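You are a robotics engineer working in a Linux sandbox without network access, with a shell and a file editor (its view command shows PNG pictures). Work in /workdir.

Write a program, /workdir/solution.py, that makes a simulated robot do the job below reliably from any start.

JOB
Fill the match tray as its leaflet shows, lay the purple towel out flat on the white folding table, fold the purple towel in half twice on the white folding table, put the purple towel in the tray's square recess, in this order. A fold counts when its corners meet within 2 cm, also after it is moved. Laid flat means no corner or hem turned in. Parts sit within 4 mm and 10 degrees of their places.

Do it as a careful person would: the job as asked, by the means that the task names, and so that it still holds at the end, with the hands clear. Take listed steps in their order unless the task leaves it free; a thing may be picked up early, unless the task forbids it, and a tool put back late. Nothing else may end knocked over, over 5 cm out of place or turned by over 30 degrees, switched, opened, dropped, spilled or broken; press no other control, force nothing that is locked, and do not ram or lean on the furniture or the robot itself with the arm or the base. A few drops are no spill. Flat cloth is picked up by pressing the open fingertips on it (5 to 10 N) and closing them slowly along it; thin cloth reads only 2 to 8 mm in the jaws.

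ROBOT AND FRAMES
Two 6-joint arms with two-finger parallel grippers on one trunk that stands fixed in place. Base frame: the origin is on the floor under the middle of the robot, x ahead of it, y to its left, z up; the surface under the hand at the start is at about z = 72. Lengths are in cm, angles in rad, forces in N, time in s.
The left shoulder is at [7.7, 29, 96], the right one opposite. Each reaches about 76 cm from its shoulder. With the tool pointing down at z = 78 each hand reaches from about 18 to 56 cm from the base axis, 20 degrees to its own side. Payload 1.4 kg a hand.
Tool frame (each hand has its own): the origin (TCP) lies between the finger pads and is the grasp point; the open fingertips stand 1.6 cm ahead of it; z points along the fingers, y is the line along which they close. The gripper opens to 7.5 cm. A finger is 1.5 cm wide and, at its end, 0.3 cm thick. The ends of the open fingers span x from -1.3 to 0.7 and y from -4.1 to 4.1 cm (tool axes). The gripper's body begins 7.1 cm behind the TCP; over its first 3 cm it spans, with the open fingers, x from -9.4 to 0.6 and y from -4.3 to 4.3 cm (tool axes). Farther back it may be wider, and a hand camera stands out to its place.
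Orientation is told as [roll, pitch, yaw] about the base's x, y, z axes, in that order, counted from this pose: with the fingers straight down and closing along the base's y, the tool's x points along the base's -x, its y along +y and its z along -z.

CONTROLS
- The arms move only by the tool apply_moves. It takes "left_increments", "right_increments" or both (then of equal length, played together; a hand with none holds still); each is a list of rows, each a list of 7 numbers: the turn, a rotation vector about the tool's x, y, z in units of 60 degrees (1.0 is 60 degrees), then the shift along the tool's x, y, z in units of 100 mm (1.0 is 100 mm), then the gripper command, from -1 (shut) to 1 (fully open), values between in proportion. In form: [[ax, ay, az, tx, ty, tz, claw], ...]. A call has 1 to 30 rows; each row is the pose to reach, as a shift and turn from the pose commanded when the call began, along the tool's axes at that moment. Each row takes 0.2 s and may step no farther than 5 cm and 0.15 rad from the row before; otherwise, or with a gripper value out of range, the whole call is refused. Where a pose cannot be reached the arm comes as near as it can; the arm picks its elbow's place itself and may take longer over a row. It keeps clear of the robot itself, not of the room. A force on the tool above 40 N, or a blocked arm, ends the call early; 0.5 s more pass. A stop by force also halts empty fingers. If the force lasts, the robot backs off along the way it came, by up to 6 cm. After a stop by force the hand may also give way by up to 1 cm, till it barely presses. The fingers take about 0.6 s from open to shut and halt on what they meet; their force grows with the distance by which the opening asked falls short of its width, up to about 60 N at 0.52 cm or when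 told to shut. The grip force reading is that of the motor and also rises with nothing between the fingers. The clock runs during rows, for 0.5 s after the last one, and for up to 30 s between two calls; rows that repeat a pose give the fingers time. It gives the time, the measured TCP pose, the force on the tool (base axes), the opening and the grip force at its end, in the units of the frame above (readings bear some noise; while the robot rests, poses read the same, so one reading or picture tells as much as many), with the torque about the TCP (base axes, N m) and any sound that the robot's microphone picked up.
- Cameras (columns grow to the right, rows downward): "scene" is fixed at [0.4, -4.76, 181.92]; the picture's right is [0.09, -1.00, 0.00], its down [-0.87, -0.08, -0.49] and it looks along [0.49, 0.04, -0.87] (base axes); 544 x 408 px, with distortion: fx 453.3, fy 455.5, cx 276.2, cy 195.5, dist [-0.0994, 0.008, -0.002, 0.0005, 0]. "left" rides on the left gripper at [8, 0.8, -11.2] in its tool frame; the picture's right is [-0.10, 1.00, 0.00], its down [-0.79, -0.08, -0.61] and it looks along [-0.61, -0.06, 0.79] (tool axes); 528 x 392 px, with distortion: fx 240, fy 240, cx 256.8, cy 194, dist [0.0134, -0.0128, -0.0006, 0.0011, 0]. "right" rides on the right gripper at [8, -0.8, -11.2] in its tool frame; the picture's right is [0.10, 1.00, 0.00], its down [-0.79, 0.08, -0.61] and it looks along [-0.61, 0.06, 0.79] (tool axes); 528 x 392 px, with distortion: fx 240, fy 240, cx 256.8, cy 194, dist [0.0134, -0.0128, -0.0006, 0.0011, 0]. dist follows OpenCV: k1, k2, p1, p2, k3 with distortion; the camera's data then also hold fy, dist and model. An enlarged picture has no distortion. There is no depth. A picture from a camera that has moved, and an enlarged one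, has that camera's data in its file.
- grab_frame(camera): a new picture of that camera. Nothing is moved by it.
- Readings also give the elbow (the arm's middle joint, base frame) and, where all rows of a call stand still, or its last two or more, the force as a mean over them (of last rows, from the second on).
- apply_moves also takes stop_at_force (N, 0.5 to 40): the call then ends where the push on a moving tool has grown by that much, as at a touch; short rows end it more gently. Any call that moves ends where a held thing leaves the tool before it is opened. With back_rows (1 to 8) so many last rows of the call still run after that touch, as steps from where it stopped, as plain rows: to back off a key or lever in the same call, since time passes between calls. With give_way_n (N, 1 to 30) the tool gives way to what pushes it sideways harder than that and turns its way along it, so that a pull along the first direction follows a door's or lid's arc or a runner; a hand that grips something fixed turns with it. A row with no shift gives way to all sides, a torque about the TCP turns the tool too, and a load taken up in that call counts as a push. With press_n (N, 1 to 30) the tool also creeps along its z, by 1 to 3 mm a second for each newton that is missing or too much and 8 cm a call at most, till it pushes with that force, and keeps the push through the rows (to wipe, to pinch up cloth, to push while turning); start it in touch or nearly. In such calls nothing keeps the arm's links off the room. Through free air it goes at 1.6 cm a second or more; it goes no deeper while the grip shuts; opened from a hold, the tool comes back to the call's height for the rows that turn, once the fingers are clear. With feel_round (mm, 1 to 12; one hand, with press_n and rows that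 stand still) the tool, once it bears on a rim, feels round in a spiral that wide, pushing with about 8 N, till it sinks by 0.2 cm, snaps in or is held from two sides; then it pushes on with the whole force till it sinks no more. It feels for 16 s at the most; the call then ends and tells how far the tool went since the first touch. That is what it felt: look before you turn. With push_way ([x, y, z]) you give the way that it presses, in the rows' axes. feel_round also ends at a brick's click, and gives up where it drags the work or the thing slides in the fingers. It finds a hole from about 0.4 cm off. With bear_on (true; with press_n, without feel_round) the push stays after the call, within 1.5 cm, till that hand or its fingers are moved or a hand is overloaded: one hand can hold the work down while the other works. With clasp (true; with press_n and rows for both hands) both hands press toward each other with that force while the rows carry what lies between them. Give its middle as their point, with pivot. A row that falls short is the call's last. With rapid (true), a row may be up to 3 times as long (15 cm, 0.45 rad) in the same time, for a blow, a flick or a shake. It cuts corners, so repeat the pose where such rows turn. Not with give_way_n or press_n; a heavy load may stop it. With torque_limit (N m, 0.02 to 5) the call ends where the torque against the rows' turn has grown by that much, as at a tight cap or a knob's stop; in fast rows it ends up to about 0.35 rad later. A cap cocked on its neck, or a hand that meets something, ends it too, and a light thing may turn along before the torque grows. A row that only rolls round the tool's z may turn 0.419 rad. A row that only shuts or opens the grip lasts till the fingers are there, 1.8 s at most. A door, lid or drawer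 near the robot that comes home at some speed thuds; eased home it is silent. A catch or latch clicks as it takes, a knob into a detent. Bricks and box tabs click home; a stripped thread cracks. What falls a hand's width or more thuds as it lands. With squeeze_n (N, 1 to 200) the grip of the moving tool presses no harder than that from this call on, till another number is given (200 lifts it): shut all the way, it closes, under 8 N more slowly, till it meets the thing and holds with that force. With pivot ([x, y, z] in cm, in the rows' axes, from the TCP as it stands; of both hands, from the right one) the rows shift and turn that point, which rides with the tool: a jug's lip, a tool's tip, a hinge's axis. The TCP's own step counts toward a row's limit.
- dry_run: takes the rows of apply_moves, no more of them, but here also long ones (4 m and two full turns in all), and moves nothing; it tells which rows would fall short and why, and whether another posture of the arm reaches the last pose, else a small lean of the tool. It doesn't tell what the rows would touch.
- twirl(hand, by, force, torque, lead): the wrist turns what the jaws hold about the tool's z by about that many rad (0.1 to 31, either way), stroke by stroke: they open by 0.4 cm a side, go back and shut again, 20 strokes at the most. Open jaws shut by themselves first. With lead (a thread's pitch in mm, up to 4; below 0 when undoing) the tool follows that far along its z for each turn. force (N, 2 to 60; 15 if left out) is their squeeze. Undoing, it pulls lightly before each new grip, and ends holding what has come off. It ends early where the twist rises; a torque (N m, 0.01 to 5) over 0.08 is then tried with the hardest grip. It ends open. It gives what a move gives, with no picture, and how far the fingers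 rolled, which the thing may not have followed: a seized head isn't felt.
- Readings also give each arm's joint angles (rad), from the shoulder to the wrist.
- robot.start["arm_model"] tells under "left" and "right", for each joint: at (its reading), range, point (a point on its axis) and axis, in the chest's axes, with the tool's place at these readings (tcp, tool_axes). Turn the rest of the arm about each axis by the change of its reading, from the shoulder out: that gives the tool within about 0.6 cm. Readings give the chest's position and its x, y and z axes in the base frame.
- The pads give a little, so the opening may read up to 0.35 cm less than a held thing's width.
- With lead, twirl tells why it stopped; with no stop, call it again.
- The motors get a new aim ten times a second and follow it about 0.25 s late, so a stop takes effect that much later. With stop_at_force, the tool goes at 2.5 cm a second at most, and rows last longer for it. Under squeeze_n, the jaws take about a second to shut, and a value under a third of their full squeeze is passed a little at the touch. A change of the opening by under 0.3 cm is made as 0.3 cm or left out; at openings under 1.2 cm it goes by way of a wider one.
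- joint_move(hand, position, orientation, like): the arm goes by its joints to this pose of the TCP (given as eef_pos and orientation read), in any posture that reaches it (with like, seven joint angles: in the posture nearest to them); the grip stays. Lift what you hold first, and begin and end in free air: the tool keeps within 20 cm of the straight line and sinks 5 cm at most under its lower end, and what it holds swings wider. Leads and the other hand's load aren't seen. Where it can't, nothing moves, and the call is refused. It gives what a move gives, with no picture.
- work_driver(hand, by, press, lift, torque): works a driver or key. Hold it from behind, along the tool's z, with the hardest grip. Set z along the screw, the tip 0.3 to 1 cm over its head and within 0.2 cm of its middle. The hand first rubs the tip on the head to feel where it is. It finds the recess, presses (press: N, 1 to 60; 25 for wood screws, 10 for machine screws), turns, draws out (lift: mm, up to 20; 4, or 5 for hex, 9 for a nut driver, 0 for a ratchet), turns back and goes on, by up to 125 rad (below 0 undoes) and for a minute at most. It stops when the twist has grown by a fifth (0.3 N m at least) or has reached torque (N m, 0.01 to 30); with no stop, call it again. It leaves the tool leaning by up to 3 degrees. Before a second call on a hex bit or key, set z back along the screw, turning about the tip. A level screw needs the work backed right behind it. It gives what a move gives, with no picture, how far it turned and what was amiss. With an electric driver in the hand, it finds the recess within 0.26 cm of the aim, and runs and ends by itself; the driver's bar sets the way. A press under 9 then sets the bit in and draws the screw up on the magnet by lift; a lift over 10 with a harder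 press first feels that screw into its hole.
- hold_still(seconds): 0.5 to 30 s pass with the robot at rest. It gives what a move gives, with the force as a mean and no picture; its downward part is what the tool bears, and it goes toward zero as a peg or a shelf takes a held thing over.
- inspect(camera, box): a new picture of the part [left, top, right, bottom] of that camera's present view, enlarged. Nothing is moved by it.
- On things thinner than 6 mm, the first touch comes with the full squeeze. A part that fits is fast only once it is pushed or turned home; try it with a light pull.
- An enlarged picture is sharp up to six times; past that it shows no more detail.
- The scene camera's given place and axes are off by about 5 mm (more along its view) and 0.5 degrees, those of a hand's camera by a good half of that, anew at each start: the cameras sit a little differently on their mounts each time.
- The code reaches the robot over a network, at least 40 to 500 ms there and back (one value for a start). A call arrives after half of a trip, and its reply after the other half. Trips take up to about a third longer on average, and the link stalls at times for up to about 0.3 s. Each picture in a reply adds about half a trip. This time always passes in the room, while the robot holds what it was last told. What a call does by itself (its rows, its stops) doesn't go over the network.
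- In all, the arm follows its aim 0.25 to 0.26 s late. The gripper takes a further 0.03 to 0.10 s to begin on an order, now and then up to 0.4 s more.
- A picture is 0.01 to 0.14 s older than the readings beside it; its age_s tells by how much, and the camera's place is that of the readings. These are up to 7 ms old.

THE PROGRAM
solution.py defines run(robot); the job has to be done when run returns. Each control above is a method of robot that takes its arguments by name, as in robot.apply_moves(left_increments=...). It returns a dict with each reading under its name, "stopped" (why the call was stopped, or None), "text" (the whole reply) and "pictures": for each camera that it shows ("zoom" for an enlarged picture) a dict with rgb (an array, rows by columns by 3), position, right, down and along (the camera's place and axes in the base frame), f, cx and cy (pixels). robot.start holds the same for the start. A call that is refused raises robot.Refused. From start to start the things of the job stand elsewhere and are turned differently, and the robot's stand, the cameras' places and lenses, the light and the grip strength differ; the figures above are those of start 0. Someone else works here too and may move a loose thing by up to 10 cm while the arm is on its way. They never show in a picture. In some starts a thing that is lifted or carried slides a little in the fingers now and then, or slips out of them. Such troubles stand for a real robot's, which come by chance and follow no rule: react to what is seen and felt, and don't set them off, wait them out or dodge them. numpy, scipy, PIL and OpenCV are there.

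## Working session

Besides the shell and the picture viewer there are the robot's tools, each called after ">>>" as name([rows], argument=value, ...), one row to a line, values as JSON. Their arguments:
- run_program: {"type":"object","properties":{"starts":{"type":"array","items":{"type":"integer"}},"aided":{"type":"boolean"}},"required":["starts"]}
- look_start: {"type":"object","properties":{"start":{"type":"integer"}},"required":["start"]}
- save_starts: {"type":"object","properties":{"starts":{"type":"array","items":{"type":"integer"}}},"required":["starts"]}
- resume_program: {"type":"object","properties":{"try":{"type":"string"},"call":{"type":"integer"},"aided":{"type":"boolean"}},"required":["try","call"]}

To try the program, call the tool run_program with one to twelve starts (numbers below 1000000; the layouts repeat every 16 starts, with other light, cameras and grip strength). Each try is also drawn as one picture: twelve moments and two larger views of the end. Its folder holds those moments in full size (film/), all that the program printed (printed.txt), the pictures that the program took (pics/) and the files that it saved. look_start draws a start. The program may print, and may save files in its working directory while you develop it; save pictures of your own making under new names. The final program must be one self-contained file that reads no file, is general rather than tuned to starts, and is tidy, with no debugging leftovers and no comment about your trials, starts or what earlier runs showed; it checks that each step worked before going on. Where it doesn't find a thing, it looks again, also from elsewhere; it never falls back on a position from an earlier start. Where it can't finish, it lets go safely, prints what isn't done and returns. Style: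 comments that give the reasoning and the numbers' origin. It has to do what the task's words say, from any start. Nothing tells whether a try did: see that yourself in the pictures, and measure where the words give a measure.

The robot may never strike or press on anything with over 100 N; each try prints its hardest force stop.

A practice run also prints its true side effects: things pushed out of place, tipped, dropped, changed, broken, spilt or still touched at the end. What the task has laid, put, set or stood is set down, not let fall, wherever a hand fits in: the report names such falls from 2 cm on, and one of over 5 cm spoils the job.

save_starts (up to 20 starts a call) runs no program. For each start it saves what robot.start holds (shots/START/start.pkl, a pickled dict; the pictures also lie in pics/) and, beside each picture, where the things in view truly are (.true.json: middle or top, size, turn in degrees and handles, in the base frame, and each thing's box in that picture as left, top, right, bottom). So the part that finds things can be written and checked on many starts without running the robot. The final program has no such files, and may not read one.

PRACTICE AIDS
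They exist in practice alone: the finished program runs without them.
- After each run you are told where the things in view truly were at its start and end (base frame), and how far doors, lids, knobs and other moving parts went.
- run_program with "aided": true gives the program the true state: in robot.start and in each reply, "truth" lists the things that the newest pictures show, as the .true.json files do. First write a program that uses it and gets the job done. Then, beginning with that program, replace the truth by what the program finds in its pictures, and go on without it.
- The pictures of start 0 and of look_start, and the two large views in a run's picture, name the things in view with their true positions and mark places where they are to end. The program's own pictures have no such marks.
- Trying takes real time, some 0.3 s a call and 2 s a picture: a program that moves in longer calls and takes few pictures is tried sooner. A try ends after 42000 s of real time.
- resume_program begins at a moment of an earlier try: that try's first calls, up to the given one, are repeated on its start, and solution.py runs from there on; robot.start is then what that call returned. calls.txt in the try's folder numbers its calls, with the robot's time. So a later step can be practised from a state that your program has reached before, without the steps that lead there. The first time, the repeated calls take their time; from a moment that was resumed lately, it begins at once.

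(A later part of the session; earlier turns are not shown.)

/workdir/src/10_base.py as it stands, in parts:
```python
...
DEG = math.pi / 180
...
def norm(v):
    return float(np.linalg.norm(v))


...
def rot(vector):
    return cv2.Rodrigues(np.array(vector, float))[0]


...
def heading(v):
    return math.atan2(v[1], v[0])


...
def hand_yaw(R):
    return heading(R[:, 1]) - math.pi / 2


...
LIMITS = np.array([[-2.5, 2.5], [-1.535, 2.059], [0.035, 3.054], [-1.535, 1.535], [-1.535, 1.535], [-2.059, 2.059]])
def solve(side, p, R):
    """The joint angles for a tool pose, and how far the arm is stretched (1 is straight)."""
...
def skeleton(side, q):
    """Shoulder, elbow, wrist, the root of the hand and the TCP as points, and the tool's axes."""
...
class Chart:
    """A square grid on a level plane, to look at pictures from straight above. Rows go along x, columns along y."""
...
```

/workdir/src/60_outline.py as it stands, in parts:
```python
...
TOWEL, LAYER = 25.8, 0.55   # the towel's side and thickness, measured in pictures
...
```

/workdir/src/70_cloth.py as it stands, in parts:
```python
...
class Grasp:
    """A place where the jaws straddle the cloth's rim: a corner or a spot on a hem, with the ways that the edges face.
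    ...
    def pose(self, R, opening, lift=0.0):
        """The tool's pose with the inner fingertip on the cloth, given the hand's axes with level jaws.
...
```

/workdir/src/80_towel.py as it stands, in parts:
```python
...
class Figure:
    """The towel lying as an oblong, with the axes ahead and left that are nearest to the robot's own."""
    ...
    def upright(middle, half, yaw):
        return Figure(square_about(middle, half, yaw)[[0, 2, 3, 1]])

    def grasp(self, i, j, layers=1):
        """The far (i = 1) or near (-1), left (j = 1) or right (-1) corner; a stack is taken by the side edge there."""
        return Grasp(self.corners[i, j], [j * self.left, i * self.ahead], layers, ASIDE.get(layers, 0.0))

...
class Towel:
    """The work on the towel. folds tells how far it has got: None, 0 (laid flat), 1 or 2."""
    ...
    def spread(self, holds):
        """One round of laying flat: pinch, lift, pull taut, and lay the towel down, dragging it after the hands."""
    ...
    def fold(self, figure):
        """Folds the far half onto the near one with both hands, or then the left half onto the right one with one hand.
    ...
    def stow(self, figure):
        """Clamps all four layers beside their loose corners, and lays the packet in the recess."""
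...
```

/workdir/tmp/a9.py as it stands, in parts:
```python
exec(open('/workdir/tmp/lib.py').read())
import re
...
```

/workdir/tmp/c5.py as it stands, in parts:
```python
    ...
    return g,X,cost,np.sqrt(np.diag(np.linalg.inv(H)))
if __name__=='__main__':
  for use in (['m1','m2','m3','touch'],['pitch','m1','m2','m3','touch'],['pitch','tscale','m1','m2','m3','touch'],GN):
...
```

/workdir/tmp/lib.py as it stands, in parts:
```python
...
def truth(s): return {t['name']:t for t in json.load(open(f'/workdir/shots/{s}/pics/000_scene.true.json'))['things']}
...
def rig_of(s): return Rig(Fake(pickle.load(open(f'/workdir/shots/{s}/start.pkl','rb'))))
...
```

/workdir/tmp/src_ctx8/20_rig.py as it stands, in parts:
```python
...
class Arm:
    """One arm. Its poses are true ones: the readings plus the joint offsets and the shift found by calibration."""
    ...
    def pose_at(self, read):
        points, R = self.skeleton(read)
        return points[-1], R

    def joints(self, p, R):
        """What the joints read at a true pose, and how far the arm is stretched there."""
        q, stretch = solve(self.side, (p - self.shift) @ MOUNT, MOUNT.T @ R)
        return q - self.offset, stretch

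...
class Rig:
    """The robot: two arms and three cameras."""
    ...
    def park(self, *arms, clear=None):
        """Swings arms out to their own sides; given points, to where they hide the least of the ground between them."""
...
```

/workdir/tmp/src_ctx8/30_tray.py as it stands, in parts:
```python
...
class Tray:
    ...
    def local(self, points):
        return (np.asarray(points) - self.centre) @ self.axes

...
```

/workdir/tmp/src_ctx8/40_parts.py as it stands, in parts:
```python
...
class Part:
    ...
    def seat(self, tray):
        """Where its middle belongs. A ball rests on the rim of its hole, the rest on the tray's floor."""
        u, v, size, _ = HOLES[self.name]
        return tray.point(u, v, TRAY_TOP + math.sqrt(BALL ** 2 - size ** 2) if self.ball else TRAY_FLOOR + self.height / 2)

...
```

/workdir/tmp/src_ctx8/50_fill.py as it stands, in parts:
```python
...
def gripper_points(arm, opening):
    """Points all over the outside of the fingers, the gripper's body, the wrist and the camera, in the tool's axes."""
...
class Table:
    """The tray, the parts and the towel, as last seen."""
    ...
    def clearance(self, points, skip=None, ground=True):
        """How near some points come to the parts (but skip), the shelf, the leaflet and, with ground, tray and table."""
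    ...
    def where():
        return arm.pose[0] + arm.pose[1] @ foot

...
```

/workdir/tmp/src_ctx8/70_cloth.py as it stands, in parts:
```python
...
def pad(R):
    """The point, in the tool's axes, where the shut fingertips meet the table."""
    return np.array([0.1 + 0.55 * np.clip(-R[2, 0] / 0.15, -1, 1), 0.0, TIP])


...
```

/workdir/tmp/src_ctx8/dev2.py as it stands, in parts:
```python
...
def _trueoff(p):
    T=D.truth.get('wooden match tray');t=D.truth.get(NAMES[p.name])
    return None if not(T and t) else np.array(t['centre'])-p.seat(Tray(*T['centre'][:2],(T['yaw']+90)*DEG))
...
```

```bash
cd /workdir && cat > tmp/mock.py <<'EOF'
# kinematic dry run of the cloth stages on every layout: mock.py "[starts]" [noise]
exec(open('/workdir/tmp/lib.py').read())
class M: stage='';worst={}
def gap2(poses):
    clouds=[]
    for arm,(p,R) in poses.items():
        j=arm.skeleton(arm.joints(p,R)[0])[0];clouds.append(np.r_[np.linspace(j[1],j[2],6),j[3:4],p+gripper_points(arm,3.0)@R.T])
    r=np.where(np.arange(len(clouds[0]))<7,5.0,0.0);return (cdist(*clouds)-r-r[:,None]).min()
def play(self,tracks,touching,options):
    n=len(next(iter(tracks.values())))
    for i in range(n):
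        poses={a:a.pose[:2] for a in self.arms.values()};w=M.worst.setdefault(M.stage,[9,9,9])
        for arm,t in tracks.items():
            q,st=solve(arm.side,*t[i][:2]);p,R=arm.pose_at(q);w[0]=min(w[0],(q-LIMITS[:,0]).min(),(LIMITS[:,1]-q).min())
            w[1]=min(w[1],M.table.clearance(p+gripper_points(arm,3.0)@R.T,None,False));poses[arm]=p,R
        if norm(np.subtract(*[x[0] for x in poses.values()]))<45: w[2]=min(w[2],gap2(poses))
    for arm,t in tracks.items():
        arm.command,arm.opening=t[-1][:2],t[-1][2];arm.read=solve(arm.side,*arm.command)[0];arm.gap=max(.4,arm.opening)
Rig.play=play;Rig.renew=lambda s,a:None;Rig.look=lambda s,*a,**k:s.scene;Arm.pushing=lambda s,p,R,f:(p,R)
def bare_table(*v,**k):
    chart=Chart((10,-70),(75,80),.5);P=np.dstack([chart.xy,chart.xy[...,0]*0+72]).reshape(-1,3);u,w,_=M.table.tray.local(P).T
    k=M.T['black ball rest'];L=(P-k['centre'])@rot([0,0,k['yaw']*DEG])
    bare=(u>-20)&(u<27)&(w>11)&(w<75)&~((abs(L[:,0])<3.5)&(abs(L[:,1])<12))&(P[:,0]>19)
    return chart,cv2.distanceTransform(np.pad(bare.reshape(chart.xy.shape[:2]),1).astype('u1'),cv2.DIST_L2,5)[1:-1,1:-1]*.5
Grasp.found_by=lambda s,*a:s
Table.update_tray=lambda *a:None
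def att(R): return round(hand_yaw(R)/DEG),round(math.asin(-R[2,0])/DEG)
_p=pinch;_r=release
def pinch(rig,g,ax): M.info.append(M.stage+' '+str([att(R) for R in ax.values()]).replace(' ',''));return _p(rig,g,ax)
def release(rig,g,ax): M.info.append('>'+str([att(R) for R in ax.values()]).replace(' ',''));return _r(rig,g,ax)
def setup(s):
    rig=rig_of(s);M.T=T=truth(s);t=T['wooden match tray'];tray=Tray(*t['centre'][:2],(t['yaw']+90)*DEG)
    M.table=table=Table(rig,tray);M.worst={};M.info=[]
    for a in rig.arms.values(): a.band*=0
    for p in table.parts: p.centre,p.axes,p.seated=p.seat(tray),tray.axes,True
    M.stage='site';return Towel(table)
if __name__=='__main__':
  rs=np.random.RandomState(1);noise=float(sys.argv[2]) if len(sys.argv)>2 else 0
  for s in eval(sys.argv[1]):
    t0=time.time();tw=setup(s);rig=tw.rig;S=tw.site;tray=tw.table.tray;out=[]
    if noise: S=Figure.upright(S.middle+np.r_[rs.randn(2)*noise,0],TOWEL/2,heading(S.ahead)+rs.randn()*3*DEG*noise)
    try:
        for i in 1,-1:
            M.stage='spread%d'%i;tw.middle=S.middle;tw.spread([(1,0,[S.grasp(i,1),S.grasp(i,-1)])]);rig.park(*tw.hands)
        M.stage='fold1';tw.folds=0;out.append(tw.fold(S))
        c=S.corners;mid={j:(c[1,j]+c[-1,j])/2 for j in(1,-1)};H=Figure(np.array([c[-1,-1],mid[-1],mid[1],c[-1,1]]))
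        rig.park(*tw.hands);M.stage='fold2';tw.folds=1;out.append(tw.fold(H))
        Q=Figure(np.array([c[-1,-1],mid[-1],S.middle,(c[-1,-1]+c[-1,1])/2]));rig.park(*tw.hands);M.stage='stow';tw.stow(Q)
    except (Trouble,Mishap) as e: out.append(repr(e))
    print(s,'tray',tray.centre[:2],'site',S.middle[:2],round(heading(S.ahead)/DEG),out,'%.0fs'%(time.time()-t0),' '.join(M.info))
    print('      ',{k:np.round(w,2).tolist() for k,w in M.worst.items() if k!='site'})
EOF
python3 tmp/mock.py "[0,1,3,5,9,12]"
```

```text
0 tray [ 39.5 -29.9] site [40. 13.] 0 [True, True] 6s spread1 [(-45,10),(45,25)] >[(-45,10),(45,25)] spread-1 [(55,10),(-225,10)] >[(55,10),(-225,10)] fold1 [(-55,10),(45,25)] >[(-125,10),(-225,10)] fold2 [(0,10)] >[(0,10)] stow [(0,10)] >[(0,10)]
       {'spread1': [0.19, 6.88, 4.86], 'spread-1': [0.03, 1.41, 3.91], 'fold1': [0.14, 1.04, 2.88], 'fold2': [0.41, 1.64, 9.0], 'stow': [0.27, 1.59, 9.0]}
1 tray [ 39.5 -34.9] site [40.  8.] 0 [True, True] 6s spread1 [(-45,10),(45,18)] >[(-45,10),(45,18)] spread-1 [(-135,10),(-225,10)] >[(-125,18),(-225,10)] fold1 [(-45,10),(45,18)] >[(-135,10),(-225,10)] fold2 [(0,10)] >[(0,10)] stow [(0,10)] >[(0,10)]
       {'spread1': [0.24, 8.03, 3.57], 'spread-1': [0.01, 1.41, 3.1], 'fold1': [0.13, 0.56, 3.03], 'fold2': [0.41, 1.64, 9.0], 'stow': [0.26, 1.59, 9.0]}
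3 tray [ 34.5 -19.9] site [41. 23.] -8 [True, True] 5s spread1 [(-53,10),(37,31)] >[(-53,10),(37,31)] spread-1 [(37,10),(-233,10)] >[(37,10),(-233,10)] fold1 [(-243,10),(37,31)] >[(47,10),(-233,10)] fold2 [(-8,10)] >[(-8,10)] stow [(2,10)] >[(10,-7)]
       {'spread1': [0.15, 5.56, 5.97], 'spread-1': [0.04, 0.8, 6.09], 'fold1': [0.1, 1.87, 3.46], 'fold2': [0.41, 0.88, 9.0], 'stow': [0.3, 0.92, 9.0]}
5 tray [ 34.5 -34.9] site [40.  8.] 0 [True, True] 6s spread1 [(-45,10),(45,18)] >[(-45,10),(45,18)] spread-1 [(-135,10),(-225,10)] >[(-125,18),(-225,10)] fold1 [(-45,10),(45,18)] >[(-135,10),(-225,10)] fold2 [(0,10)] >[(0,10)] stow [(0,10)] >[(0,-7)]
       {'spread1': [0.24, 8.36, 3.57], 'spread-1': [0.01, 1.41, 3.1], 'fold1': [0.13, 0.56, 3.03], 'fold2': [0.41, 1.64, 9.0], 'stow': [0.31, 0.66, 9.0]}
9 tray [ 39.5 -29.9] site [41. 16.] -8 [True, True] 5s spread1 [(-53,10),(37,25)] >[(-53,10),(37,25)] spread-1 [(37,10),(-233,10)] >[(37,10),(-233,10)] fold1 [(-253,10),(37,25)] >[(37,10),(-233,10)] fold2 [(-8,10)] >[(-8,10)] stow [(-8,2)] >[(0,10)]
       {'spread1': [0.18, 8.29, 4.86], 'spread-1': [0.03, 0.8, 5.98], 'fold1': [0.13, 1.87, 2.72], 'fold2': [0.41, 0.88, 9.0], 'stow': [0.27, 1.59, 9.0]}
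12 tray [ 34.5 -39.9] site [40.  4.] 0 [True, True] 6s spread1 [(-45,10),(45,10)] >[(-45,18),(45,18)] spread-1 [(-135,10),(-225,10)] >[(-135,10),(-235,18)] fold1 [(-45,10),(45,10)] >[(-135,10),(-225,10)] fold2 [(0,10)] >[(0,10)] stow [(10,10)] >[(0,-7)]
       {'spread1': [0.22, 6.82, 3.11], 'spread-1': [0.01, 1.41, 3.1], 'fold1': [0.22, 0.56, 2.52], 'fold2': [0.34, 1.64, 9.0], 'stow': [0.24, 1.3, 9.0]}
```

```bash
cd /workdir && ls && wc -l src/*.py && cat build.sh && cat src/70_cloth.py
```

```text
__pycache__
build.sh
pics
runs
shots
solution.py
src
start0
tmp
   227 src/10_base.py
   326 src/20_rig.py
   360 src/30_tray.py
   192 src/40_parts.py
   494 src/50_fill.py
   123 src/60_outline.py
   244 src/70_cloth.py
   340 src/80_towel.py
   111 src/base.py
    46 src/dev.py
    86 src/dev2.py
  2549 total
#!/bin/bash
# usage: build.sh files...
cat "$@" > /workdir/solution.py


# ----------------------------------------------------------------------------------------------- handling cloth

# By the number of layers: how far inside the rim the inner finger presses, and how much higher than on one layer it
# stands there. Bent up into the jaws, each layer falls 0.5 to 0.9 cm short of the one above, so a stack needs more bite.
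BITE, RISE = {1: 2.7, 2: 3.5, 4: 4.3}, {1: 0.0, 2: 0.45, 4: 1.3}
BESIDE = 0.6        # the outer finger comes down this far outside the rim
SQUASHED = 0.3      # what one layer reads in the shut jaws, and under a pressing fingertip
PRESS = 6.5         # N; the task asks for 5 to 10
HOVER = 6.0         # from this height a hand's camera sees 2.5 cm past the place where the fingers will come down


class Mishap(Exception):
    """The cloth was not caught or has slipped, or an arm was stopped on its way."""


def pad(R):
    """The point, in the tool's axes, where the shut fingertips meet the table."""
    return np.array([0.1 + 0.55 * np.clip(-R[2, 0] / 0.15, -1, 1), 0.0, TIP])


def tip_pose(arm, point, R):
    R = arm.eased(point - R @ pad(R), R)
    return point - R @ pad(R), R


def tip_of(arm):
    p, R, _ = arm.pose
    return p + R @ pad(R)


class Grasp:
    """A place where the jaws straddle the cloth's rim: a corner or a spot on a hem, with the ways that the edges face.

    With aside, the fingers take the first of a corner's edges that far from the corner.
    """

    def __init__(self, point, sides, layers=1, aside=0.0):
        self.point, self.sides, self.layers, self.aside = point, sides, layers, aside
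        self.inward = -unit(sides[0] if aside else sum(sides))
        self.yaw = heading(self.inward) + math.pi / 2       # of a hand that closes straight across the rim
        self.wide, self.shut = BITE[layers] + BESIDE, layers * SQUASHED

    def shifted(self, step):
        return Grasp(self.point + step, self.sides, self.layers, self.aside)

    def finger(self, R, opening):
        """The inner fingertip, which is the one on the cloth, in the tool's axes."""
        return pad(R) + [0, math.copysign(opening / 2, R[:, 1] @ self.inward), 0]

    def pose(self, R, opening, lift=0.0):
        """The tool's pose with the inner fingertip on the cloth, given the hand's axes with level jaws.

        On a stack the hand rolls, so that the outer fingertip still reaches the table and gets under the last layer.
        """
        way, rise = math.copysign(1, R[:, 1] @ self.inward) * R[:, 1], RISE[self.layers]
        rolled = rot(math.asin(rise / max(opening, rise + 1.3)) * np.cross(way, UP)) @ R
        # Jaws that are askew to a corner's diagonal still have to cross it inside the cloth.
        shift = (-self.aside * self.sides[1] if self.aside
                 else 1.7 * (len(self.sides) - 1) * (self.inward - (self.inward @ way) * way))
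        inner = self.point + shift + BITE[self.layers] * way + (rise + SQUASHED + lift) * UP
        return inner - rolled @ self.finger(R, opening), rolled

    def held(self, R):
        """The shut fingertips' place and the tool's axes."""
        p, rolled = self.pose(R, self.shut)
        return p + rolled @ pad(rolled), rolled

    def stances(self, table, arm, freedom):
        """How an arm can pinch here, within freedom (degrees) of closing straight across: (cost, turn, axes)."""
        body = gripper_points(arm, self.wide)
        upper = np.tile(body[:, 2] < -1.2, 3)
        for turn, tilt in itertools.product(range(0, 360, 10), (-15, -7, 2, 10, 18, 25, 31, 37, 43)):
            askew, R = abs(wrap(turn, 180)), attitude(self.yaw + turn * DEG, tilt * DEG)
            if askew > freedom or arm.slack(*self.pose(R, self.wide)) < 0.05:
                continue
            poses = [self.pose(R, self.wide), self.pose(R, self.shut), self.pose(R, self.wide, HOVER)]
            slack, points = min(arm.slack(*pose) for pose in poses), np.concatenate([p + body @ axes.T for p, axes in poses])
            room = min(table.clearance(points, None, False), table.clearance(points[upper]) + 0.5)
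            if slack > 0.05 and room > 0.6:
                yield askew / 40 + abs(tilt - 10) / 25 + 2 * max(0, 0.25 - slack) + max(0, 1.2 - room), turn, R

    def found_by(self, rig, arm):
        """The same grasp, measured again by a hand that is over it; None if that hand doesn't see the rim there."""
        outline = Outline([rig.look(arm, [self.point], 6.0)], self.point, 7.0, self.layers)
        point = outline.locate(self.point, self.sides)
        if point is None:
            # A corner that is not square, or half hidden by the heap, still shows as the rim's outermost point.
            offsets = outline.points[outline.seen] - self.point[:2]
            near = offsets[np.linalg.norm(offsets, axis=1) < 1.5]
            if not len(near):
                return None
            point = self.point + at(near[(near @ self.inward[:2] + 0.5 * np.linalg.norm(near, axis=1)).argmin()], 0)
        return self.shifted(point - self.point)


def apart(poses, margin=3.0):
    """Whether two arms in these poses, {arm: (place, axes)}, keep clear; the robot's own guard sets in at up to 3 cm."""
    if len(poses) < 2 or math.dist(*(pose[0] for pose in poses.values())) > 45:
        return True
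    clouds = []
    for arm, (p, R, *_) in poses.items():
        joints = arm.skeleton(arm.joints(p, R)[0])[0]
        clouds.append(np.r_[np.linspace(joints[1], joints[2], 6), joints[3:4], p + gripper_points(arm, 3.0) @ R.T])
    radii = np.where(np.arange(len(clouds[0])) < 7, 5.0, 0.0)     # the forearm and the wrist are 10 cm thick
    return (cdist(*clouds) - radii - radii[:, None]).min() > margin


def passable(table, curve):
    """Whether the arms can take the fingertips along curve(t) -> {arm: (point, axes)}."""
    for t in np.linspace(1, 0.1, 10):
        poses = {arm: tip_pose(arm, *stop) for arm, stop in curve(t).items()}
        if not apart(poses, 2.5) or any(
                arm.slack(p, R) < -0.01 or table.clearance(p + gripper_points(arm, 0.0) @ R.T, None, False) < 0.6
                for arm, (p, R) in poses.items()):
            return False
    return True


def cheapest(options, count):
    """The cheapest ways to pick one option, (cost, ...), for each arm, {arm: options}: (cost, {arm: the rest of it})."""
    picks = heapq.nsmallest(count, itertools.product(*options.values()), key=lambda pick: sum(one[0] for one in pick))
    return [(sum(one[0] for one in pick), {arm: one[1:] for arm, one in zip(options, pick)}) for pick in picks]


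def transfer(table, starts, ends, route, freedom, leeway, mirrored=False):
    """The best way to pinch the cloth at starts and lay it down at ends, each {arm: Grasp}, or None.

    The hands turn as the cloth does, within leeway (degrees); in a fold, mirrored, it passes under the other finger.
    route makes the curve between the fingertips' poses at both ends. Returns (cost, first axes, last axes).
    """
    options = {}
    for arm, start in starts.items():
        firsts, options[arm] = list(start.stances(table, arm, freedom)), []
        lasts = list(ends[arm].stances(table, arm, freedom + leeway)) if firsts else []
        for cost, turn, R in firsts:
            twists = [abs(wrap(last[1] - (180 - turn if mirrored else turn), 360)) for last in lasts]
            # The hand takes the shorter way round, which must not lead through the stop of its roll joint.
            onward = [(0.6 * last[0] + twist / 30, last[2]) for last, twist in zip(lasts, twists) if twist <= leeway
                      and abs(swivel(arm, ends[arm].point, last[2]) - swivel(arm, start.point, R)) < 170 * DEG]
            if onward:
                options[arm].append((cost + min(one[0] for one in onward), R, onward))
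        if not options[arm]:
            return None
    firsts = ((cost, pick) for cost, pick in cheapest(options, 1200) if all(
        apart({arm: starts[arm].pose(pick[arm][0], starts[arm].shut, lift) for arm in pick}) for lift in (0, HOVER)))
    for cost, pick in itertools.islice(firsts, 0, 40, 3):
        for _, last in cheapest({arm: onward for arm, (_, onward) in pick.items()}, 25)[::4]:
            axes = [{arm: one[0] for arm, one in choice.items()} for choice in (pick, last)]
            held = [{arm: grasps[arm].held(R) for arm, R in each.items()} for grasps, each in zip((starts, ends), axes)]
            if apart({arm: tip_pose(arm, *stop) for arm, stop in held[1].items()}) and passable(table, route(*held)):
                return cost, *axes
    return None


def swivel(arm, point, R):
    """The hand's yaw, counted on through the turret and the roll joint without ever wrapping round."""
    radial = heading(point - SHOULDER[arm.side])
    return radial + wrap(hand_yaw(R) - radial)


def blend(R0, R1, t):
    return R0 @ rot(t * rotvec(R0.T @ R1))


def follow(rig, curve, rows, start=0.0, end=1.0):
    """Takes the fingertips that hold the cloth along a curve, or a part of it."""
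    stops = [curve(start + t * (end - start)) for t in ease(np.arange(1, rows + 1) / rows)]
    paths = {arm: [(*tip_pose(arm, *stop[arm]), 0.0) for stop in stops] for arm in stops[0]}
    if rig.move(paths, touching=True) or any(arm.gap < SQUASHED / 2 or norm(tip_of(arm) - point) > 3
                                             for arm, (point, _) in stops[-1].items()):
        raise Mishap


def in_step(stops, step):
    """Rows that take several arms to their stops, {arm: (place, axes, opening)}, in the same time."""
    count = max(len(arm.path(stop, step=step, rows=2)) for arm, stop in stops.items())
    return {arm: arm.path(stop, step=step, rows=count) for arm, stop in stops.items()}


def trim(rig, stops):
    """Takes out the last millimetres by which friction leaves the arms off their stops."""
    for _ in range(2):
        if all(norm(arm.pose[0] - stop[0]) < 0.17 for arm, stop in stops.items()):
            break
        rig.move(in_step(stops, 0.4), touching=True)


def approach(rig, stops):
    """Brings the hands to their stops over the cloth: together, or else one after the other."""
    rig.park(*(arm for arm in rig.arms.values() if len(stops) == 2 or arm not in stops))
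    for arm in stops:
        rig.renew(arm)
    paths = {arm: rig.over(arm, *stop) for arm, stop in stops.items()}
    longest = max(map(len, paths.values()))
    for late in None, *stops:
        waits = {arm: longest - len(rows) if late is None else longest * (arm is late) for arm, rows in paths.items()}
        timed = {arm: [arm.pose] * waits[arm] + rows for arm, rows in paths.items()}
        if all(apart({arm: rows[min(i, len(rows) - 1)] for arm, rows in timed.items()}, 2.5) for i in range(2 * longest)):
            if not rig.move(timed):
                return
            break
    raise Mishap


def pinch(rig, grasps, axes):
    """Hovers, looks, presses the open fingertips on the cloth and closes them slowly.

    The inner finger stays where it is and the outer one sweeps the rim up against it, so the towel isn't dragged.
    Returns for each arm the step from the grasp's point, as its camera saw it, to where the inner finger came down.
    """
    def stops(opening, lift):
        return {arm: (*grasp.pose(axes[arm], max(opening, grasp.shut), lift), opening) for arm, grasp in grasps.items()}

    def pressing(arm, opening, share):
        return (*arm.pushing(*stops(opening, 0.0)[arm][:2], -share * (PRESS + 0.8 * (like.layers - 1)) * UP), opening)

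    like = next(iter(grasps.values()))
    approach(rig, stops(like.wide, HOVER))
    grasps = {arm: grasp.found_by(rig, arm) for arm, grasp in grasps.items()}
    if None in grasps.values():
        raise Mishap
    rig.move(in_step(stops(like.wide, 1.3), 1.6), touching=True)
    trim(rig, stops(like.wide, 1.3))
    rig.move(in_step(stops(like.wide, 0.3), 0.4), touching=True)
    bites = {arm: at(arm.pose[0] + arm.pose[1] @ grasp.finger(axes[arm], like.wide) - grasp.point, 0.0)
             for arm, grasp in grasps.items()}
    rig.move({arm: [pressing(arm, like.wide, share) for share in (0, 0.35, 0.7, 1)] for arm in grasps}, touching=True)
    # The gripper takes steps of 3 mm or more only, and none under 1.2 cm but the last.
    last = max(1.3, like.shut + 0.4)
    openings = [*np.linspace(like.wide, last, int((like.wide - last) / 0.33) + 1)[1:], 0.0, 0.0, 0.0]
    if rig.move({arm: [pressing(arm, opening, 1) for opening in openings] for arm in grasps}, True, squeeze_n=200):
        raise Mishap
    return bites


def release(rig, grasps, axes):
    """The pinch in reverse: one finger stays on the cloth while the other backs away, so that the rim can unroll."""
    like = next(iter(grasps.values()))
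    openings = np.arange(max(1.3, like.shut + 0.5), like.wide + 0.9, 0.45)
    rig.move({arm: [(*grasp.pose(axes[arm], opening), opening) for opening in openings] for arm, grasp in grasps.items()},
             touching=True)
    rig.move(in_step({arm: (*grasp.pose(axes[arm], openings[-1], HOVER), openings[-1]) for arm, grasp in grasps.items()}, 1.5))
```

```bash
cd /workdir && cat src/80_towel.py
```

```text
# ------------------------------------------------------------------------------------------ the towel's three steps

HANG = 25.5     # fingertips this high over the table hold the towel by two corners just clear of it
SPAN = 22.6     # between the fingertips when a hem is taut between its two pinched corners
# In the second fold the inner layer takes the shorter way, and ends pi * LAYER or a little more, 2 cm, past the outer
# one. So the first fold sets its upper layer this far toward the end that stays, which shares that out between both ends.
SHEAR = 0.8
ASIDE = {2: 3.5, 4: 4.0}    # a stack is pinched this far from its loose corners, so that they can't stray


class Figure:
    """The towel lying as an oblong, with the axes ahead and left that are nearest to the robot's own."""

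    def __init__(self, corners):
        self.middle = corners.mean(0)
        edges = np.roll(corners, -1, 0) - corners
        self.ahead = max((unit(k * (edges[i] - edges[i + 2])) for i in (0, 1) for k in (1, -1)), key=lambda way: way[0])
        self.left = np.cross(UP, self.ahead)
        self.corners = {(i, j): corners[(corners @ (i * self.ahead + j * self.left)).argmax()]
                        for i in (1, -1) for j in (1, -1)}
        self.depths = [norm(self.corners[1, j] - self.corners[-1, j]) for j in (1, -1)]
        self.widths = [norm(self.corners[i, 1] - self.corners[i, -1]) for i in (1, -1)]

    @staticmethod
    def upright(middle, half, yaw):
        return Figure(square_about(middle, half, yaw)[[0, 2, 3, 1]])

    def grasp(self, i, j, layers=1):
        """The far (i = 1) or near (-1), left (j = 1) or right (-1) corner; a stack is taken by the side edge there."""
        return Grasp(self.corners[i, j], [j * self.left, i * self.ahead], layers, ASIDE.get(layers, 0.0))

    def shows(self, folds):
        """Whether its size is that of the towel after so many folds. A fold that is 2 cm off adds 1 cm to the half."""
        whole, half = (TOWEL - 1.4, TOWEL + 2.0), (TOWEL / 2 - 1.3, TOWEL / 2 + 1.6)
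        return all(low < size < high for sizes, (low, high) in
                   ((self.depths, half if folds else whole), (self.widths, half if folds == 2 else whole)) for size in sizes)


class Towel:
    """The work on the towel. folds tells how far it has got: None, 0 (laid flat), 1 or 2."""

    def __init__(self, table):
        self.table, self.rig = table, table.rig
        self.hands = dict(zip(self.rig.arms.values(), (1, -1)))     # each arm's own side
        self.middle, self.folds, self.tried = table.tray.point(10, 30, TABLE), None, []
        self.site = self.find_site()

    def find_site(self):
        """The place for the flat towel: on bare table, clear of the shelf, each corner in easy reach of its arm."""
        table, rig = self.table, self.rig
        area = table.tray.point(0, 44, TABLE)
        views = list(itertools.islice(table.views_of(area, 42), 1))
        rig.park(*self.hands, clear=square_about(area, 16))
        chart, room = bare_table(rig.look(), *views, towel_too=True)

        def cost(site):
            points = square_about(at(site, TABLE), TOWEL / 2, site[2], 9)
            reach = max(norm(points[i, :2] - SHOULDER[side][:2]) for i, side in ((80, 'left'), (72, 'right')))
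            return (3 * max(0, 2.5 - sample(room, chart.pixels(points)).min()) + 0.3 * max(0, reach - 54)
                    + 2 * max(0, reach - 61) + max(0, 26.5 - points[:, 0].min()) + 3 * abs(site[2])
                    + max(0, table.first_tray.local(points)[:, 0].max() + 5 - LEAFLET))

        x, y, yaw = min(itertools.product(range(36, 48), range(-10, 36), np.arange(-40, 41, 8) * DEG), key=cost)
        return Figure.upright(np.array([x, y, TABLE]), TOWEL / 2, yaw)

    def see(self):
        """The towel's figure, if it lies as an oblong, and the holds for spreading it.

        The hands' cameras help out where the scene camera shows neither a whole oblong nor a good hold.
        """
        table, rig, holds = self.table, self.rig, []
        rig.park(*self.hands, clear=square_about(self.middle, 16))
        found = towel_middle(rig.look())
        for arm in self.hands:
            found = found or search_with_hand(rig, arm, towel_middle)
        if not found:
            raise Trouble('the towel was not found')
        self.middle = found[0]
        for view in itertools.chain([rig.look(None, square_about(self.middle, 17), 2.0)], table.views_of(self.middle, 42, 20)):
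            view.hidden = table.covered(view, table.parts)
            outline = Outline([view], self.middle, 28, 2 ** (self.folds or 0))
            corners = outline.oblong()
            holds += self.holds_for(outline)
            if corners is not None and outline.seen.all():
                return Figure(corners), holds
            if self.folds is None and outline.seen.all() and outline.area < 580 and max(holds, default=[0])[0] > 0.5:
                break
        return None, holds

    # ---- laying it flat

    def holds_for(self, outline):
        """Pairs of grasps by which the towel may open out, and single ones, as (promise, a tie-break, grasps).

        Best are two corners with a straight hem between them, then a corner and the other end of what shows of its
        hem. Either leaves the two trailing corners free for the next round. What has been tried promises less.
        """
        tips = outline.tips()
        grasps = {i: Grasp(place, sides) for i, (_, place, sides) in tips.items()}
        count, options = len(outline.points), []
        for i, (likeness, *_) in tips.items():
            options.append((0.05 * likeness, [grasps[i]]))
            for j in tips:
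                between = grasps[j].point - grasps[i].point
                if i < j and 12 < norm(between) < TOWEL + 1.5:
                    # Neighbouring corners have the cloth to one side of them; a hold across the middle leaves it doubled.
                    aside = min(1.0, abs(cross(unit(between), outline.middle - grasps[i].point)) / 4)
                    options.append((0.6 * (likeness + 0.1) * (tips[j][0] + 0.1) * aside ** 2, [grasps[i], grasps[j]]))
            for sense in 1, -1:
                run = outline.hem(i, sense)
                end = min(tips, key=lambda j: abs(sense * (j - i) % count - run))
                if run > 220 and abs(sense * (end - i) % count - run) < 25:
                    options.append((1.5 * math.sqrt((likeness + 0.05) * (tips[end][0] + 0.05)), [grasps[i], grasps[end]]))
                if run > 100:
                    spot = (i + sense * (run - 20)) % count
                    hem = Grasp(at(outline.points[spot], TABLE), [at(outline.normals[spot], 0)])
                    options.append((likeness * run / 350, [grasps[i], hem]))
        return [(promise * 0.6 ** sum(norm(grasp.point - old) < 3.5 for grasp in hold for old in self.tried), id(hold), hold)
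                for promise, hold in options]

    def plan_spread(self, hold):
        """How the hands can take the towel by these grasps and lay it on the site, never turning it over; or None.

        Returns (cost, their first axes, their last axes, the grasps, the grasps at the end, the way of the laying).
        """
        site, options = self.site, []
        for arms in itertools.permutations(self.hands, len(hold)):
            starts = {arm: hold[arms.index(arm)] for arm in self.hands if arm in arms}
            left, right = (list(starts.values())[i].point for i in (0, -1))
            # Cloth on the robot's side of the hands is laid down outward, the hands ending at the far edge.
            i = -1 if cross(left - right, self.middle - right) < 0 else 1
            ends, way = {arm: site.grasp(i, self.hands[arm]) for arm in starts}, i * site.ahead
            # The hands may get no farther apart than they are. One that holds a hem takes all of the shortfall.
            on_hem = [arm for arm, grasp in starts.items() if len(grasp.sides) == 1]
            span = math.dist(*(grasp.point + BITE[1] * grasp.inward for grasp in (hold[0], hold[-1])))
            shortfall = max(0.0, SPAN + 1.6 * len(on_hem) - span) / len(on_hem or ends) * (len(ends) - 1)
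            for arm in on_hem or ends:
                ends[arm] = Grasp(ends[arm].point - shortfall * self.hands[arm] * site.left, ends[arm].sides[len(on_hem):])
            plan = transfer(self.table, starts, ends, functools.partial(self.raising, way), 50, 90)
            if plan:
                options.append((*plan, starts, ends, way))
        return min(options, key=lambda option: option[0], default=None)

    @staticmethod
    def raising(way, starts, ends):
        """The curve from the pinches up to where the towel hangs, ready to be laid down along way to the ends."""
        (middle, across), (goal, onward) = (
            (np.mean(points, 0), (points[0] - points[-1]) * [1, 1, 0])
            for points in ([point for point, _ in stops.values()] for stops in (starts, ends)))
        # The laying is 31 cm long, so that it drags the towel's trailing edge straight; the shelf may cut it short.
        goal = goal - min(31.0, (goal[0] - 20.5) / max(way[0], 0.1)) * way
        turn = wrap(heading(onward) - heading(across))

        def curve(t):
            centre = at(middle + t * t * (goal - middle), middle[2] + (TABLE + HANG - middle[2]) * t * (2 - t))
            return {arm: (centre + sign * (0.5 - 0.02 * t) * rot([0, 0, t * t * turn]) @ across,
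                          blend(starts[arm][1], ends[arm][1], t)) for arm, sign in zip(starts, (1, -1))}

        return curve

    def spread(self, holds):
        """One round of laying flat: pinch, lift, pull taut, and lay the towel down, dragging it after the hands."""
        rig = self.rig
        plan = next(filter(None, (self.plan_spread(hold) for *_, hold in sorted(holds, reverse=True))), None)
        if plan is None:
            raise Trouble('no place on the towel could be reached')
        _, first, last, starts, ends, way = plan
        self.tried += 2 * [grasp.point for grasp in starts.values()]
        pinch(rig, starts, first)
        stops = {arm: ends[arm].held(R) for arm, R in last.items()}
        curve = self.raising(way, {arm: (tip_of(arm), arm.pose[1]) for arm in starts}, stops)
        follow(rig, curve, 4, 0.0, 0.08)
        self.tried = []
        follow(rig, curve, 18, 0.08)
        top, goal = (np.mean([point for point, _ in each.values()], 0) for each in (curve(1.0), stops))

        def hands(centre, span):
            return {arm: (centre + self.hands[arm] * span / 2 * self.site.left, R) for arm, (_, R) in stops.items()}

        span = asked = math.dist(*(tip_of(list(ends)[i]) for i in (0, -1)))
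        # The arms are springs: once the cloth is taut they lag, and 8 mm of that is a pull of 2 to 4 N.
        while len(ends) == 2 and asked - span < 0.8 and asked < TOWEL + 2:
            asked += 1.3
            follow(rig, lambda t: hands(top, span + t * (asked - span)), 3)
            span = math.dist(*map(tip_of, ends))
        # The trailing edge first brushes the table, which flips a curled corner back before it can be caught under.
        follow(rig, lambda t: hands(at(top + min(1.0, t / 0.9) * (goal - top),
                                       TABLE + np.interp(t, (0, 0.3, 0.86, 1), (HANG, HANG - 5, 1.3, 0.5))), span), 26)
        self.tried, self.middle = [tip_of(arm) for arm in ends], self.site.middle
        release(rig, {arm: end.shifted(tip_of(arm) - stops[arm][0]) for arm, end in ends.items()}, last)

    # ---- folding it

    @staticmethod
    def arch(starts, ends):
        """The curve of a fold. It rises at 55 degrees: any steeper, it would pull the half that stays after it."""
        return lambda t: {arm: (start + t * (ends[arm][0] - start)
                                + 0.45 * norm(ends[arm][0] - start) * math.sin(math.pi * t) * UP, blend(R, ends[arm][1], t))
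                          for arm, (start, R) in starts.items()}

    def fold(self, figure):
        """Folds the far half onto the near one with both hands, or then the left half onto the right one with one hand.

        The pinched spot goes to its mirror image. Returns False if the arms can't do that where the towel lies.
        """
        rig, ahead, left = self.rig, figure.ahead, figure.left
        if self.folds == 0:
            starts, targets = ({arm: figure.grasp(i, j) for arm, j in self.hands.items()} for i in (1, -1))
            # Cloth doesn't shear, so the upper layer can only be set aside by turning it about the crease's middle.
            across, aims = ahead, {arm: -SHEAR * (j * ahead + left) for arm, j in self.hands.items()}
        else:
            arm = rig.arms['left']
            starts, targets = {arm: figure.grasp(-1, 1, 2)}, {arm: figure.grasp(-1, -1, 2)}
            across, aims = left, {arm: 0.3 * left}
        lift = (2 ** self.folds * LAYER + 0.15) * UP
        plan = transfer(self.table, starts, {arm: target.shifted(lift) for arm, target in targets.items()}, self.arch,
                        30, 30 if self.folds == 0 else 10, mirrored=True)
        if not plan:
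            return False
        _, first, last = plan
        bites = pinch(rig, starts, first)
        held = {arm: (tip_of(arm), arm.pose[1]) for arm in starts}

        def ends():
            result = {}
            for arm, target in targets.items():
                p, R = target.pose(last[arm], target.shut)
                spot = target.point + bites[arm] - 2 * (bites[arm] @ across) * across + aims[arm]
                result[arm] = target.shifted(at(spot - p - R @ target.finger(last[arm], target.shut), 0.0) + lift)
            return result

        def curve():
            return self.arch(held, {arm: end.held(last[arm]) for arm, end in ends().items()})

        follow(rig, curve(), 4, 0.0, 0.1)
        follow(rig, curve(), 16, 0.1, 0.8)
        targets = {arm: target.found_by(rig, arm) or target for arm, target in targets.items()}
        follow(rig, curve(), 7, 0.8, 0.98)
        trim(rig, {arm: (*end.pose(last[arm], end.shut), 0.0) for arm, end in ends().items()})
        release(rig, ends(), last)
        self.folds += 1
        return True

    # ---- putting it in the tray

    @staticmethod
    def crossing(inward, starts, ends):
        """The curve that lifts the packet, takes it over the balls, and lays it down dragging it straight.

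        It hangs 10 cm below the fingertips. Its lower edge touches down 3 cm beyond its place, toward inward.
        """
        (arm, (origin, R0)), (goal, R1) = *starts.items(), *ends.values()
        top = at(goal + 12 * inward, TABLE + 19)

        def curve(t):
            if t < 0.5:
                return {arm: (at(origin + 4 * t * t * (top - origin), np.interp(t, (0, 0.25), (origin[2], top[2]))),
                              blend(R0, R1, 4 * t * t))}
            return {arm: (at(goal + np.interp(t, (0.62, 0.95), (12, 0)) * inward,
                             np.interp(t, (0.5, 0.62, 0.92, 1), (top[2], goal[2] + 9.5, goal[2] + 0.8, goal[2]))), R1)}

        return curve

    def stow(self, figure):
        """Clamps all four layers beside their loose corners, and lays the packet in the recess."""
        table, rig, arm = self.table, self.rig, self.rig.arms['right']
        pose = table.lookout(arm, table.tray.point(0, 0), 34)
        if pose:
            rig.go(arm, *pose, OPEN)
            table.update_tray(arm)
        tray, start, options = table.tray, figure.grasp(-1, -1, 4), []
        # The recess leaves 3 cm all round the packet. Some of that is given up to keep the hand off the shelf.
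        for shift, about in itertools.product((0.0, 1.0, 2.0), (0, math.pi)):
            turn = rot([0, 0, wrap(tray.yaw - heading(figure.ahead), math.pi / 2) + about])
            end = Grasp(tray.point(RECESS_U + shift, 0, TRAY_FLOOR) + turn @ (start.point - figure.middle),
                        [turn @ side for side in start.sides], 4, start.aside)
            plan = transfer(table, {arm: start}, {arm: end}, functools.partial(self.crossing, end.inward), 20, 10)
            if plan:
                options.append((plan[0] + 0.3 * shift + about / 3, *plan[1:], end))
        if not options:
            raise Trouble('the recess is out of reach')
        _, first, last, end = min(options, key=lambda option: option[0])
        pinch(rig, {arm: start}, first)
        curve = self.crossing(end.inward, {arm: (tip_of(arm), arm.pose[1])}, {arm: end.held(last[arm])})
        follow(rig, curve, 5, 0.0, 0.05)
        follow(rig, curve, 22, 0.05, 0.5)
        follow(rig, curve, 24, 0.5)
        release(rig, {arm: end}, last)
        self.middle = tray.point(RECESS_U, 0, TRAY_FLOOR)

    def stowed(self):
        """Whether a hand's picture shows the packet inside the recess, no larger than it should be."""
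        for view in self.table.views_of(self.middle, 30, 13):
            outline = Outline([self.table.measure_tray(view) or view], self.middle, 16, 4)
            if outline.area > 100 and outline.seen.mean() > 0.9:
                inside = self.table.tray.local(np.c_[outline.points, np.zeros(len(outline.points))])[:, :2] - (RECESS_U, 0)
                sizes = cv2.minAreaRect(outline.points.astype(np.float32))[1]
                return (abs(inside) < np.add(RECESS_HALF, 0.3)).all() and max(sizes) < TOWEL / 2 + 3
        return False

    def put_down(self):
        """After a mishap: whatever the shut jaws may still hold is laid down across the site, and let go."""
        rig, site = self.rig, self.site
        arms = [arm for arm in self.hands if arm.opening == 0]
        if not arms:
            return
        tips = {arm: tip_of(arm) for arm in arms}
        middle = np.mean(list(tips.values()), 0)
        if middle[2] > TABLE + 7:
            side = math.copysign(1, (middle - site.middle) @ site.ahead)
            for place in at(site.middle + 5 * side * site.ahead, middle[2]), at(site.middle - 8 * side * site.ahead, TABLE + 2):
                rig.move(in_step({arm: (*tip_pose(arm, at(tips[arm] - middle + place, place[2]), arm.pose[1]), 0.0)
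                                  for arm in arms}, 2.0), touching=True)
        else:
            rig.move(in_step({arm: (*tip_pose(arm, at(tips[arm], min(tips[arm][2], TABLE + 3)), arm.pose[1]), 0.0)
                              for arm in arms}, 1.0), touching=True)
        rig.grip({arm: 4.5 for arm in arms})
        rig.move(in_step({arm: (*tip_pose(arm, tip_of(arm) + HOVER * UP, arm.pose[1]), 4.5) for arm in arms}, 1.5))

    def work(self):
        """Looks, and does the next step that the towel's shape allows. A shape that is wrong is laid flat anew."""
        for _ in range(ROUNDS):
            figure, holds = self.see()
            self.folds = next((folds for folds in (self.folds or 0, 0) if figure and figure.shows(folds)), None)
            try:
                if self.folds == 2:
                    self.stow(figure)
                    if self.stowed():
                        return
                elif self.folds is None or not self.fold(figure):
                    self.folds = None
                    self.spread(holds)
            except Mishap:
                self.put_down()
        raise Trouble('the towel would not ' + ('lie flat' if self.folds is None else 'stay folded'))


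ROUNDS = 16
```

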